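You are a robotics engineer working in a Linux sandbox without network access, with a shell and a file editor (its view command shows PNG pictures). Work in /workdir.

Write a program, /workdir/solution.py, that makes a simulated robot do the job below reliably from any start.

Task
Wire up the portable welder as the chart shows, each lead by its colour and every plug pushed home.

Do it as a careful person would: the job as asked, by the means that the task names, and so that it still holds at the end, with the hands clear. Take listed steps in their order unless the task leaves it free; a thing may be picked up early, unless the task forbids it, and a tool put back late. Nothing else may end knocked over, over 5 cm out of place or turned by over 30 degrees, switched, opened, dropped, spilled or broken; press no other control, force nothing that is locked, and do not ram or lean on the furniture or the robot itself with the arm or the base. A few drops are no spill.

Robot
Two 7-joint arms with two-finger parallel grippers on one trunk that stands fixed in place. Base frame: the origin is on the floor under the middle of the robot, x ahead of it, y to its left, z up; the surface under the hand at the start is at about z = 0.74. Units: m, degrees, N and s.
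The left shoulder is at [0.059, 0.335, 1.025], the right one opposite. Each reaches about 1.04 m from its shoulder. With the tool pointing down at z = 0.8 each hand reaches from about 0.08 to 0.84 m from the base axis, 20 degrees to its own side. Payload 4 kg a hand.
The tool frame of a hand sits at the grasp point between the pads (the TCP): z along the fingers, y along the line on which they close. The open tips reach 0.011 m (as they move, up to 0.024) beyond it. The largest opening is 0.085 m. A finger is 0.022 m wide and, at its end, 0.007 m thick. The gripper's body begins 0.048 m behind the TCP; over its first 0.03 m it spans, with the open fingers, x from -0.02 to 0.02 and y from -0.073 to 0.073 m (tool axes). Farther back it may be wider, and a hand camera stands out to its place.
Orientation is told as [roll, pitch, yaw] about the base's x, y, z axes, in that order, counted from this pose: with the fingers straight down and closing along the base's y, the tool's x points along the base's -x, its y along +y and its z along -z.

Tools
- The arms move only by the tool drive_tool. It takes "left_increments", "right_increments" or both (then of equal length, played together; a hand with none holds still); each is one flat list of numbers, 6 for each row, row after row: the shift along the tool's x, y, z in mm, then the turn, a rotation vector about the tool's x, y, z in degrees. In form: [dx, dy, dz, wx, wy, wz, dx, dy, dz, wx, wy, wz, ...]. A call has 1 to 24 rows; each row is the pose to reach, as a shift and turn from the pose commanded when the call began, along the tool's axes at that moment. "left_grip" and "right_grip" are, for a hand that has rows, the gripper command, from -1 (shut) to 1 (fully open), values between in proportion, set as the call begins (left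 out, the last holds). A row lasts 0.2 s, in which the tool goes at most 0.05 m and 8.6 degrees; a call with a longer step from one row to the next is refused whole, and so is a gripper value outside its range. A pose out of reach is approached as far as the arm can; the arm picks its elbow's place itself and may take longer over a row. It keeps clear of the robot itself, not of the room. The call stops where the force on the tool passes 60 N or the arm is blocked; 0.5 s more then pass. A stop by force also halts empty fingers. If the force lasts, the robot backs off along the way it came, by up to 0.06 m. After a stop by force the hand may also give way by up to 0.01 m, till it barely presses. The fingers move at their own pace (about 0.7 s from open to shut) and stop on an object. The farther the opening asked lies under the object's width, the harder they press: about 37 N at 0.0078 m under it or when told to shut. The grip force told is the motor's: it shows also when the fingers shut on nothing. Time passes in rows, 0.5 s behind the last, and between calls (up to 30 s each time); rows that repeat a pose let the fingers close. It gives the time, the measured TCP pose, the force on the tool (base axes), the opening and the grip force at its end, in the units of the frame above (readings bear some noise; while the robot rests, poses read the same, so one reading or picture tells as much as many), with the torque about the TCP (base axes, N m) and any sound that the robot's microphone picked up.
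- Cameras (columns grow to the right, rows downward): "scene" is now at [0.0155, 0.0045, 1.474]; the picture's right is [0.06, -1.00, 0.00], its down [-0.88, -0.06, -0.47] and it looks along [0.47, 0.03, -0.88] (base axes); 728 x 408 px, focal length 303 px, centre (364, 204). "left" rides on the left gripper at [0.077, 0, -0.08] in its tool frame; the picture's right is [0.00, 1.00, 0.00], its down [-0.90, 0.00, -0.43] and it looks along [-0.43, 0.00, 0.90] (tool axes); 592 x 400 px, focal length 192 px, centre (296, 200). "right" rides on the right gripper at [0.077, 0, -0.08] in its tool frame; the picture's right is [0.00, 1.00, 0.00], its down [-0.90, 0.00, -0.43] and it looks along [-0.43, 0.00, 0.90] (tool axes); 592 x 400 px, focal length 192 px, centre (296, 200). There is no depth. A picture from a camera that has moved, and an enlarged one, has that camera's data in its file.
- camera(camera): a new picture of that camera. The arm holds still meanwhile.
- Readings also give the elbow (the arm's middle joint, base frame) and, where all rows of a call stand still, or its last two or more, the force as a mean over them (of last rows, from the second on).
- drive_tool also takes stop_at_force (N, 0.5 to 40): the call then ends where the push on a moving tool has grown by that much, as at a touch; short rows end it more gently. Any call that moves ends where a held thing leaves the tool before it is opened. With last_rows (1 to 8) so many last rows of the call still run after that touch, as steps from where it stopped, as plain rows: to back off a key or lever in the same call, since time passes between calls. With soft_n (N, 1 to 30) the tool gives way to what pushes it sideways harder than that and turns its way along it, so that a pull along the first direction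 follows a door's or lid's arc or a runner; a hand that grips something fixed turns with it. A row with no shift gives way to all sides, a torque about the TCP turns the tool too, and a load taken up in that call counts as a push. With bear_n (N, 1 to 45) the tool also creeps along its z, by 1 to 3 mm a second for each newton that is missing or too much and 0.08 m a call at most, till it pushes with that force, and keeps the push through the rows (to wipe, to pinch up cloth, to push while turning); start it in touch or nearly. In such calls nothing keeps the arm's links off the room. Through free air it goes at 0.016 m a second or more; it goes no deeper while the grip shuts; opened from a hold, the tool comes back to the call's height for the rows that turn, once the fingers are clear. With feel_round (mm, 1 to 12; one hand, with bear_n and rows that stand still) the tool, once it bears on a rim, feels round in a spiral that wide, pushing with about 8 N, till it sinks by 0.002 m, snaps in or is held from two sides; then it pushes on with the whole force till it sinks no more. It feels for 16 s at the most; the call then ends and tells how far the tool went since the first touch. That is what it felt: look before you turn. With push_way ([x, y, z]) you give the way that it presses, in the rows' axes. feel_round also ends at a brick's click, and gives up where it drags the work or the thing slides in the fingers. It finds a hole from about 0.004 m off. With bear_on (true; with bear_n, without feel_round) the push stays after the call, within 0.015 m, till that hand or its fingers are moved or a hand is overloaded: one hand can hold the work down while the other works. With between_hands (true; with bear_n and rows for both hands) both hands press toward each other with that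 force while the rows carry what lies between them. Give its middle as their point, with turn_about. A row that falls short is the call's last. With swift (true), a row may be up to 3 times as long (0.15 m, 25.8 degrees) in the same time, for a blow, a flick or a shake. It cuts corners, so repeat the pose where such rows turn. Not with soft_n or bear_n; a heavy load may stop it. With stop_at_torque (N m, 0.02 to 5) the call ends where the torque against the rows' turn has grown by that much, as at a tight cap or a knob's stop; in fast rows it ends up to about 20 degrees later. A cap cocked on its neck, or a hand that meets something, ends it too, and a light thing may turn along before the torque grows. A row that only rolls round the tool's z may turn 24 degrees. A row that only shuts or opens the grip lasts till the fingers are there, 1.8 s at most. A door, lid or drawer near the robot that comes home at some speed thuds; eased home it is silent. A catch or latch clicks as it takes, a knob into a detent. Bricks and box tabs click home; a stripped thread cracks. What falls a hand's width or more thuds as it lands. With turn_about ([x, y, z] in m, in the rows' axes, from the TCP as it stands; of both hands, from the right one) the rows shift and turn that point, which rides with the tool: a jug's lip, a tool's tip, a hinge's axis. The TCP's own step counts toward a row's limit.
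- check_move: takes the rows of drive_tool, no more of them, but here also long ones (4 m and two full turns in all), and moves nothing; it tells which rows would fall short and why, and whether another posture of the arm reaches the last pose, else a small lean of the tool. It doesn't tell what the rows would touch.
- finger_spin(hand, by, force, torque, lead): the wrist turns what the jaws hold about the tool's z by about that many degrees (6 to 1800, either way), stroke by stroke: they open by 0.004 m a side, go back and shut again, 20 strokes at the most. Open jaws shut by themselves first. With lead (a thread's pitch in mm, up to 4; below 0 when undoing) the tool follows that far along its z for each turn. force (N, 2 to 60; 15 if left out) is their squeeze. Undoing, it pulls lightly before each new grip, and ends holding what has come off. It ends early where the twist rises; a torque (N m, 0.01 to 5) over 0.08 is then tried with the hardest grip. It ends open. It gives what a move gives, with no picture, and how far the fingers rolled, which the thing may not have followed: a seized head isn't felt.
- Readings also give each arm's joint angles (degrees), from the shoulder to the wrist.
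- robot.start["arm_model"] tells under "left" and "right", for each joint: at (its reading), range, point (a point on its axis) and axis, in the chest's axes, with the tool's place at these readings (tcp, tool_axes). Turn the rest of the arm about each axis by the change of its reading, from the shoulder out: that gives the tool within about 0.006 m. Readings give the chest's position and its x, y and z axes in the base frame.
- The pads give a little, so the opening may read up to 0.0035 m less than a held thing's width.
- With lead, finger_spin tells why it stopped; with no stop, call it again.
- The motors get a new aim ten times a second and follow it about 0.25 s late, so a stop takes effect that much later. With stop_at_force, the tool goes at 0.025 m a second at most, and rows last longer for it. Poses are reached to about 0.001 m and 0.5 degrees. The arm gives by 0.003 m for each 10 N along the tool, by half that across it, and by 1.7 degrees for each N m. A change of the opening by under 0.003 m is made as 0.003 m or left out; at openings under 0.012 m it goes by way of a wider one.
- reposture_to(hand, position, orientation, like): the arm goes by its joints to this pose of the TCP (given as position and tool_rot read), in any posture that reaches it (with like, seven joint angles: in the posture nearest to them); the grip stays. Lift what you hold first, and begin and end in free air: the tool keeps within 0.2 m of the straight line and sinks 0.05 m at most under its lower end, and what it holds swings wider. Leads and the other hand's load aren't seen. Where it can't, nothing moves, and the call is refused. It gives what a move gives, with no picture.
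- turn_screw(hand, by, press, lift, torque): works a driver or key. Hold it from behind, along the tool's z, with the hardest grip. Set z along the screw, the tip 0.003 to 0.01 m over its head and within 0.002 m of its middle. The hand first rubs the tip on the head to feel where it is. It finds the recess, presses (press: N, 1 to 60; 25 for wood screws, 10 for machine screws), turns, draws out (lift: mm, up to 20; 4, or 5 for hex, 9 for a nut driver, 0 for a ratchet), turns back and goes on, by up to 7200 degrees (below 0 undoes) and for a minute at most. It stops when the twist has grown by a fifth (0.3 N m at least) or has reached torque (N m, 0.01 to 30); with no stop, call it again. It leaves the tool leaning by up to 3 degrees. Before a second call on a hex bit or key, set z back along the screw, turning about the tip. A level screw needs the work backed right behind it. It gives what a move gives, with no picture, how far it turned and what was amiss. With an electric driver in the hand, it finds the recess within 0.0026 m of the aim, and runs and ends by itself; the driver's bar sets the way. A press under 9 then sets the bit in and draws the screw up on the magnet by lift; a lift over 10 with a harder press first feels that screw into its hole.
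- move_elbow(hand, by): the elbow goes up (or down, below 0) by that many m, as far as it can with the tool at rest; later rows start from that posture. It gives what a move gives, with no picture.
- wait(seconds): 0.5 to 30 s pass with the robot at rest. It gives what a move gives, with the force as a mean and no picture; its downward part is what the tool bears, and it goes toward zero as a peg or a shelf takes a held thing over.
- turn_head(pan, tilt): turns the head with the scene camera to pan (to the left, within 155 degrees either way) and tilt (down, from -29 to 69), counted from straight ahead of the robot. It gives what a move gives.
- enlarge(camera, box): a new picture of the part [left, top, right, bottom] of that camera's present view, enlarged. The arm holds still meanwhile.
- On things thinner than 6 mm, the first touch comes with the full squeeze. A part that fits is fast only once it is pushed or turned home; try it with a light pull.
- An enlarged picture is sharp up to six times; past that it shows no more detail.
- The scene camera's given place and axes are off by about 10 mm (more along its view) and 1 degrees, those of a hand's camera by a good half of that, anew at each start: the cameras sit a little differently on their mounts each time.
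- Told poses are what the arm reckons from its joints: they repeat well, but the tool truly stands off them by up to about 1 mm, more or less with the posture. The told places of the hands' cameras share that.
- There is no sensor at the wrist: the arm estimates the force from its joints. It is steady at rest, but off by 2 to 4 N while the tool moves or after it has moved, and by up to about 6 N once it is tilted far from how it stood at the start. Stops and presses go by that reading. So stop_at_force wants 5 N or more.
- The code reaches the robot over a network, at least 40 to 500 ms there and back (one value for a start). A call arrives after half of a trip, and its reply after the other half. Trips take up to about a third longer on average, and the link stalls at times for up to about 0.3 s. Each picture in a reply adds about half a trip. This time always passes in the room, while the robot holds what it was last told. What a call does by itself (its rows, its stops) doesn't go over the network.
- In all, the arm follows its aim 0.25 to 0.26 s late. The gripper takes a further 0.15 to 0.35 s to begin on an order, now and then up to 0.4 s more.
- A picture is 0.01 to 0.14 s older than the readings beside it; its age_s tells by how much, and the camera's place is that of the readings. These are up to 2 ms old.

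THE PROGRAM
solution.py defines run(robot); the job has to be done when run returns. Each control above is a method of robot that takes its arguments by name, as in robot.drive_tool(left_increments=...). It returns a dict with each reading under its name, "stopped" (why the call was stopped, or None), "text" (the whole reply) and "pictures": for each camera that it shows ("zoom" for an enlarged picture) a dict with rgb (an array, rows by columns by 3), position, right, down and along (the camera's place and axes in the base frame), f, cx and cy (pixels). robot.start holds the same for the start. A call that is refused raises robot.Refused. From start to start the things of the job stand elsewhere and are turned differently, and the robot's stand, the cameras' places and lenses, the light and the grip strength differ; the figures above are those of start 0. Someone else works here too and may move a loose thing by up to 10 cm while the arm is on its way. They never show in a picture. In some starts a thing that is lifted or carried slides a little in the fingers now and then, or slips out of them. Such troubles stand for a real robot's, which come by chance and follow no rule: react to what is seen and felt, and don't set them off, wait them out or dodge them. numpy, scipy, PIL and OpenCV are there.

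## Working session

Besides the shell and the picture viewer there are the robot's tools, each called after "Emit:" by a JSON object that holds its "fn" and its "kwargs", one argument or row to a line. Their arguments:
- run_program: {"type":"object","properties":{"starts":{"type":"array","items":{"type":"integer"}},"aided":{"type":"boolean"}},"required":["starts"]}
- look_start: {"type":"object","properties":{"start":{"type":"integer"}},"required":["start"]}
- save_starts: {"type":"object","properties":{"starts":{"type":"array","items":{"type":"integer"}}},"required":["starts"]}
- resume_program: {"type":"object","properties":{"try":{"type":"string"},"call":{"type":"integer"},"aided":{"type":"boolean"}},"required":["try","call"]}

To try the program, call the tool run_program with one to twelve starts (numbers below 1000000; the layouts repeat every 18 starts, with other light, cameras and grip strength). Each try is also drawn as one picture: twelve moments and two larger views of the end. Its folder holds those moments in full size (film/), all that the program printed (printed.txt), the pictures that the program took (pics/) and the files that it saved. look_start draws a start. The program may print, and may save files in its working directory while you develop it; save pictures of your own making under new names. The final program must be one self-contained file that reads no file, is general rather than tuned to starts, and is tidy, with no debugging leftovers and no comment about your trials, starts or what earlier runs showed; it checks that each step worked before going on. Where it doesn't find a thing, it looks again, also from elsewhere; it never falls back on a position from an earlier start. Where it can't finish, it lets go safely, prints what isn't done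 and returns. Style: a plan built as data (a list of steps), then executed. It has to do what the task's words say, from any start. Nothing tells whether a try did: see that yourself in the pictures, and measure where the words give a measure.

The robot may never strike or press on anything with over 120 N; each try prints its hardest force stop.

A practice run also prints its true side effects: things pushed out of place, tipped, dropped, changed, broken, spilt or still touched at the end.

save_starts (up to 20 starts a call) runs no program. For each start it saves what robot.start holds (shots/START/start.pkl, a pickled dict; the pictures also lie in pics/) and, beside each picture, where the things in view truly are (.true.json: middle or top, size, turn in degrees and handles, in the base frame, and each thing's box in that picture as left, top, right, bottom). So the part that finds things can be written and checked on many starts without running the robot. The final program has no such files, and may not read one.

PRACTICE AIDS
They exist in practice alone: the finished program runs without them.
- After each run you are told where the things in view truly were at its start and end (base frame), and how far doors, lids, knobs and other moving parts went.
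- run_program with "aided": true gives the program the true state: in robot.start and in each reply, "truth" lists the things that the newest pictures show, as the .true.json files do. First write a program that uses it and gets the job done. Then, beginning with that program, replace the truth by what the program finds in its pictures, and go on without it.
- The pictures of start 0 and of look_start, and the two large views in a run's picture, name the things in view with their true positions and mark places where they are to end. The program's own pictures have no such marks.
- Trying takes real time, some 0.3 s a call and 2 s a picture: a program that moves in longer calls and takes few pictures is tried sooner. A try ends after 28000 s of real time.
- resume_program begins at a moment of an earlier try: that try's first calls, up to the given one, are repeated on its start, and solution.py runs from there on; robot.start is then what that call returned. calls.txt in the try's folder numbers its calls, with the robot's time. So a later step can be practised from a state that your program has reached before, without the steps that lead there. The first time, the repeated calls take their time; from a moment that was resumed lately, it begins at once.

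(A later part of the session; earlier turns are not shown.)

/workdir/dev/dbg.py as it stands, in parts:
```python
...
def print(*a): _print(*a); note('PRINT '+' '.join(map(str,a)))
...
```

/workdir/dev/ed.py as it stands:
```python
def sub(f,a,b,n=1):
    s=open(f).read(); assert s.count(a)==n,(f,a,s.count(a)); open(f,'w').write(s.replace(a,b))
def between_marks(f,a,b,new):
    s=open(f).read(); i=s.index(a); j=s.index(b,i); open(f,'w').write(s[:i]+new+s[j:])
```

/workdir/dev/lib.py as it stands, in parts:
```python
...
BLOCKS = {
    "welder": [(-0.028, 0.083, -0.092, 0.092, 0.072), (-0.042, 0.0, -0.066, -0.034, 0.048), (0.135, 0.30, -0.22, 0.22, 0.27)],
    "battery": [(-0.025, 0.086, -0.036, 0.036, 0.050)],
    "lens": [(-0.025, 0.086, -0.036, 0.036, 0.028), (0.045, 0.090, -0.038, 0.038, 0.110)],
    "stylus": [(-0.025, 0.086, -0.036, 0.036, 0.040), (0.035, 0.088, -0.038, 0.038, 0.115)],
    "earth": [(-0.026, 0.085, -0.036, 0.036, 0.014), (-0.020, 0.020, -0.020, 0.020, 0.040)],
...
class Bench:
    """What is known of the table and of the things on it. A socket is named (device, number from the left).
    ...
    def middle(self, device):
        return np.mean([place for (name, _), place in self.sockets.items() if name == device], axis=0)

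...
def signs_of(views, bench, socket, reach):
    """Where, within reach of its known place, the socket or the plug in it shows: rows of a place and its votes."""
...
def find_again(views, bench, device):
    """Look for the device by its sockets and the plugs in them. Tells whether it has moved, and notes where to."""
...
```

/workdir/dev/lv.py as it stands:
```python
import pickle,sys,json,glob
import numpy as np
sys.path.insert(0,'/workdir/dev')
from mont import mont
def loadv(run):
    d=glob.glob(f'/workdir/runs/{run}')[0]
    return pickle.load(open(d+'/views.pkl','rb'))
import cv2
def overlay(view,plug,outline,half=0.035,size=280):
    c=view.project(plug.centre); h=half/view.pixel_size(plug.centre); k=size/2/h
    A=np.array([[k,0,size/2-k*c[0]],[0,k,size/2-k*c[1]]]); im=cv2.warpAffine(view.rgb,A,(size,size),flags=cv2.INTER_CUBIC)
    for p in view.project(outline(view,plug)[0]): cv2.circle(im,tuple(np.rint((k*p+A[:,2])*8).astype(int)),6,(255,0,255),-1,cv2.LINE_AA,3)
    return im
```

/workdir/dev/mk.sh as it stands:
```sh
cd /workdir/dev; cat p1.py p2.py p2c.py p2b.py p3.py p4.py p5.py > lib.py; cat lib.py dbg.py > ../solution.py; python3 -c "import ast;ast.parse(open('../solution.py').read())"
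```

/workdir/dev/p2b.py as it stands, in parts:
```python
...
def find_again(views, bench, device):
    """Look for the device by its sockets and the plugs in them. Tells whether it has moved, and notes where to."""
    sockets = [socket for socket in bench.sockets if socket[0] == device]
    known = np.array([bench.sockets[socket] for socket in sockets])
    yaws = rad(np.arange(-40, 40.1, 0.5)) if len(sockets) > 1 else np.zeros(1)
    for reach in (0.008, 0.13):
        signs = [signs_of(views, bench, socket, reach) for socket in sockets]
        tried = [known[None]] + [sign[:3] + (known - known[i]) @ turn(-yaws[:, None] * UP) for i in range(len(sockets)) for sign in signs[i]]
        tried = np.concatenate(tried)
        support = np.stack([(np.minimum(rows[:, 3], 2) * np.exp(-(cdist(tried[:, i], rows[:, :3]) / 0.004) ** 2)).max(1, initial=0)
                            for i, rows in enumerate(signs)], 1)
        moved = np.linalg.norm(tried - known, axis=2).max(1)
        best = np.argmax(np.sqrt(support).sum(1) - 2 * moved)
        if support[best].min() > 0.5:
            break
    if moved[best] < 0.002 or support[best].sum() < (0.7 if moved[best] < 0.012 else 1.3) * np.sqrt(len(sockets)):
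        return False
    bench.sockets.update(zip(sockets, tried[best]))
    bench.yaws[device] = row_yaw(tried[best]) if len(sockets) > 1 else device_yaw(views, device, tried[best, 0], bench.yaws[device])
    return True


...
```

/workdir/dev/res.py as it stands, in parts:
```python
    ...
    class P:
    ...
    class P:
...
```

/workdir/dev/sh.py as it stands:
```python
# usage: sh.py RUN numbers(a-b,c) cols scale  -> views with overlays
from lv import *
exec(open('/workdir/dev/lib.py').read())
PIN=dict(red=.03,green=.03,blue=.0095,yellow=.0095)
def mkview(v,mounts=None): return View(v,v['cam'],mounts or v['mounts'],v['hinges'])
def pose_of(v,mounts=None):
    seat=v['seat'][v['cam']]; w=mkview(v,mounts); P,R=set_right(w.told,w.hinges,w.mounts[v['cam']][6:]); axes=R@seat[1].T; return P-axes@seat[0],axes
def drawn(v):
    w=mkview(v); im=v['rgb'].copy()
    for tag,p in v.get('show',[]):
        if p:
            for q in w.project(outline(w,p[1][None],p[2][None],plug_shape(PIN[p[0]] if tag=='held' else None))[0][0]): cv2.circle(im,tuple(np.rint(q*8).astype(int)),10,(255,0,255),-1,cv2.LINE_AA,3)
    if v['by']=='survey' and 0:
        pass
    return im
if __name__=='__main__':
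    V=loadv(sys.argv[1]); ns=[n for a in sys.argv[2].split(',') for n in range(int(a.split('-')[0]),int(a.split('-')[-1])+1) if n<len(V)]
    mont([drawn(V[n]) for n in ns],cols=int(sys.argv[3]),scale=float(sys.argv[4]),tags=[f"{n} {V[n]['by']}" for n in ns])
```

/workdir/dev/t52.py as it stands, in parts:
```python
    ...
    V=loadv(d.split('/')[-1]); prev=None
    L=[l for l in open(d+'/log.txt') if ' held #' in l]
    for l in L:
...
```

View /workdir/v/a.png

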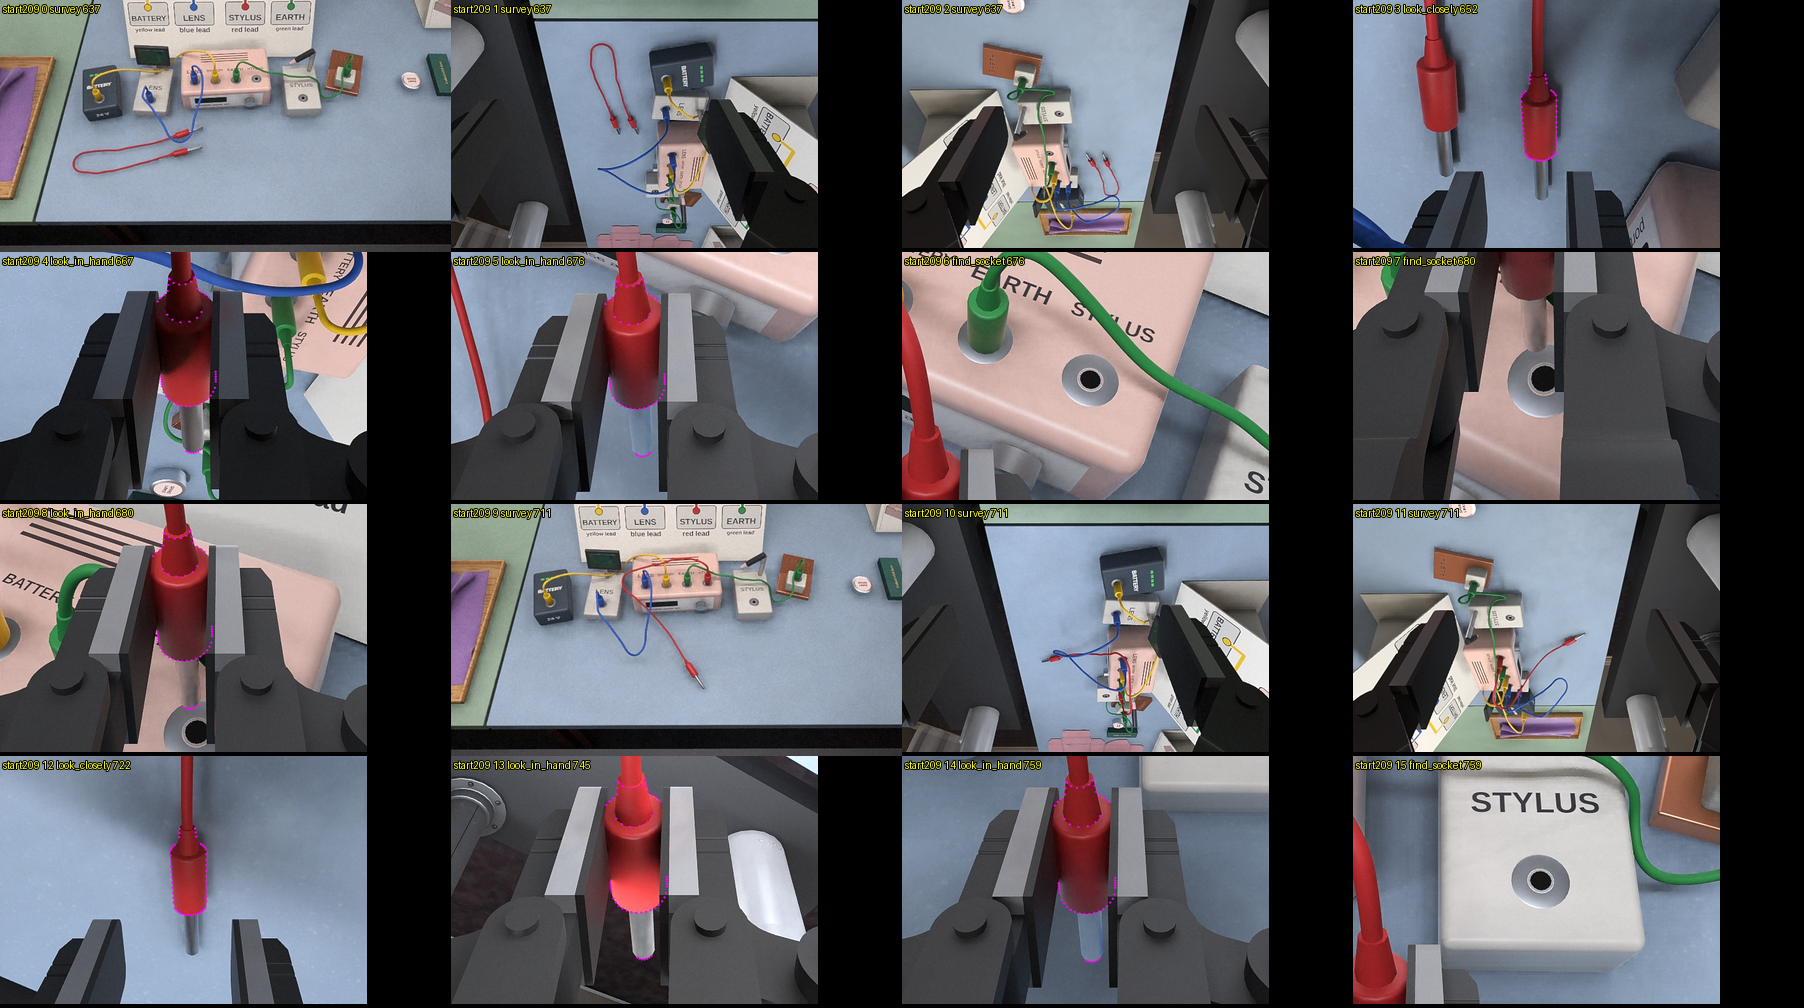

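```bash
cd /workdir/dev; grep -c "moved [a-z]" ../runs/060_*/log.txt | tr '\n' ' ' | sed 's/..\/runs\/060_start//g; s/\/log.txt//g'; echo; cat > mvd.py <<'E'
from sh import *
import glob,os
from multiprocessing import Pool
def one(name):
    V=loadv(name); S=[i for i,v in enumerate(V) if v['by']=='survey' and v['cam']=='scene']; out=[]; b=None; mx={}
    for i in S:
        views=[mkview(v) for v in V[i:i+3]]; b0=V[i]['bench']
        if b is None: b=Bench(b0['table'],dict(b0['sockets']),dict(b0['yaws']))
        for s in b0['filled']:
            if s not in b.filled: b.sockets[s]=b0['sockets'][s]
        b.filled=dict(b0['filled'])
        for d in BLOCKS:
            old=b.middle(d); so=[s for s in b.sockets if s[0]==d]
            sg=[(signs_of(views,b,s,0.008)-np.r_[b.sockets[s],0])[:,[0,1,3]]*[1000,1000,1] for s in so]
            if find_again(views,b,d): out.append(f"{name} {int(V[i]['t'])} {d} {[s in b.filled for s in so]} {(1000*(b.middle(d)-old)).round(1)[:2]} signs={[x.round(1).tolist()[:3] for x in sg]}"[:230])
    return out
names=sorted(os.path.basename(p) for a in sys.argv[1:] for p in glob.glob(f'../runs/{a}_*'))
with Pool(2) as P:
    for o in P.map(one,names):
        for l in o[:6]: print(l)
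E
time python3 mvd.py 058 060
```

```text
200:2 201:2 202:0 203:0 204:1 205:1 206:3 207:0 208:4 209:5 210:0 211:0 
058_start127 209 earth [True] [-1.8  1.8] signs=[[[-1.8, 1.8, 3.0]]]
058_start127 559 lens [True] [2.3 0.8] signs=[[]]
058_start127 625 welder [True, True, True, True] [-0.5 -0.4] signs=[[[1.2, -0.2, 3.0]], [[0.6, -0.6, 3.0]], [[-1.5, -0.2, 3.0]], [[-1.6, 0.8, 3.0]]]
058_start132 489 earth [True] [-1.3  1.7] signs=[[[-1.3, 1.7, 3.0]]]
058_start38 1110 lens [True] [2.3 1.1] signs=[[[2.3, 1.1, 1.0]]]
060_start200 551 welder [True, True, True, False] [-1.5  0.3] signs=[[[0.1, 0.3, 2.0]], [[-4.6, 0.7, 1.0]], [], [[0.3, 0.4, 1.0]]]
060_start200 638 welder [True, True, True, False] [ 1.  -0.2] signs=[[[-0.2, 0.1, 3.0]], [[-0.7, 0.7, 3.0]], [[2.1, -0.4, 3.0]], [[3.2, -0.3, 2.0], [3.0, -0.4, 2.0]]]
060_start201 367 battery [True] [-6.  -2.9] signs=[[]]
060_start201 598 welder [True, True, True, True] [-1.4 -0.4] signs=[[[-0.3, -0.1, 2.0]], [[-3.6, -1.3, 3.0]], [], [[-6.7, 1.8, 1.0]]]
060_start204 690 welder [True, True, True, True] [-1.2  0.4] signs=[[[0.4, 0.4, 3.0]], [[-0.6, 0.4, 3.0]], [[0.2, 0.6, 3.0]], [[-4.1, -1.1, 1.0]]]
060_start205 522 welder [True, False, True, True] [-1.  -0.2] signs=[[[0.1, -0.2, 3.0]], [[0.0, 0.0, 1.0]], [[-0.8, -0.3, 3.0]], [[-2.9, -0.2, 3.0]]]
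060_start206 582 lens [True] [-1.6 -3.6] signs=[[[-1.6, -3.6, 2.0]]]
060_start206 660 welder [True, True, True, True] [-1.7 -0.1] signs=[[], [], [], [[-0.6, 0.1, 1.0]]]
060_start206 660 lens [True] [1.4 3.1] signs=[[[1.4, 3.1, 2.0]]]
060_start208 544 welder [False, True, True, True] [-1.3  0.3] signs=[[[-0.1, -0.1, 3.0], [-0.1, -0.0, 3.0], [-0.4, 0.1, 3.0]], [[-1.4, 1.9, 3.0]], [[-0.3, -0.0, 2.0]], [[-2.4, 0.2, 2.0]]]
060_start208 544 battery [True] [-1.7  4.1] signs=[[[-1.7, 4.1, 2.0]]]
060_start208 617 welder [True, True, True, True] [1.2 0.9] signs=[[[-0.4, 0.7, 3.0]], [[-0.0, 1.2, 3.0]], [[2.1, 3.2, 1.0]], [[2.2, -0.3, 2.0]]]
060_start208 617 battery [True] [ 0.6 -4.1] signs=[[[0.6, -4.1, 2.0]]]
060_start209 223 earth [True] [-0.6  7.5] signs=[[[-0.6, 7.5, 1.0]]]
060_start209 300 earth [True] [ 1.5 -6.5] signs=[[[1.5, -6.5, 3.0]]]
060_start209 545 earth [True] [-2.1  7.3] signs=[[[-2.1, 7.3, 1.0]]]
060_start209 636 earth [True] [ 1.8 -7.2] signs=[[[1.8, -7.2, 3.0]]]
060_start209 770 lens [True] [ -6.5 -28.7] signs=[[]]
real	1m15.260s
user	2m18.428s
sys	0m6.692s
```

```bash
cd /workdir/dev; sed -n '/^def ring_centre/,/^def socket_row/p' p1.py
```

```text
def ring_centre(view, guess, bands=(HOLE, WASHER)):
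    """The exact middle of a socket near guess, or None where the pattern in these bands is not concentric."""
    centre = np.array(guess, float)
    for sharpness in (1, 3, 5, 7):
        grid = plane_grid(centre, 0.0135, 0.0135, 0.00025)
        image = cv2.GaussianBlur(np.log(view.read(view.project(grid)) + 25), (0, 0), 1.0)
        gx, gy = np.gradient(image, axis=(0, 1))
        dx, dy = (grid - centre)[..., 0], (grid - centre)[..., 1]
        radius = np.hypot(dx, dy) + 1e-9
        radial, energy = (gx * dx[..., None] + gy * dy[..., None]) / radius[..., None], gx * gx + gy * gy + 1e-12
        weight = ((radius > bands[0][0]) & (radius < bands[-1][1]))[..., None] * (radial ** 2 / energy) ** sharpness
        xx, xy, yy = (weight * gy * gy).sum(-1), -(weight * gx * gy).sum(-1), (weight * gx * gx).sum(-1)
        normal = np.array([[xx.sum(), xy.sum()], [xy.sum(), yy.sum()]]) + 1e-12 * np.eye(2)
        centre[:2] += np.linalg.solve(normal, [(xx * dx + xy * dy).sum(), (xy * dx + yy * dy).sum()])
    bins = (radius / 0.0004).astype(int)
    sizes = np.maximum(np.bincount(bins.ravel()), 1)
    profile = np.stack([np.bincount(bins.ravel(), radial[..., k].ravel()) / sizes for k in range(3)], -1)
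    rings = [(radius > inner) & (radius < outer) for inner, outer in bands]
    shares = [(profile[bins[ring]] ** 2).sum() / energy[ring].sum() for ring in rings]
    return centre if min(shares) > 0.2 and np.mean(shares) > 0.43 else None


def find_sockets(view, centre, half_x, half_y, count=14):
    found = (ring_centre(view, guess) for guess in ring_peaks(view, centre, half_x, half_y, count))
    return [place for place in found if place is not None]


def socket_row(places):
```

```bash
cd /workdir/dev; python3 - <<'E'
from ed import *
sub('p2b.py','''    if moved[best] < 0.002 or support[best].sum() < (0.7 if moved[best] < 0.012 else 1.3) * np.sqrt(len(sockets)):
        return False
''','''    by_plugs = any(socket in bench.filled for socket in sockets)
    needed = (1.3 if by_plugs or moved[best] > 0.012 else 0.7) * np.sqrt(len(sockets))
    if moved[best] < (0.004 if by_plugs else 0.002) or support[best].sum() < needed:
        return False
''')
E
sh mk.sh; python3 mvd.py 058 060 | cut -c1-110
```

```text
060_start208 544 battery [True] [-1.7  4.1] signs=[[[-1.7, 4.1, 2.0]]]
060_start208 617 battery [True] [ 0.6 -4.1] signs=[[[0.6, -4.1, 2.0]]]
060_start209 770 lens [True] [ -6.5 -28.7] signs=[[]]
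```

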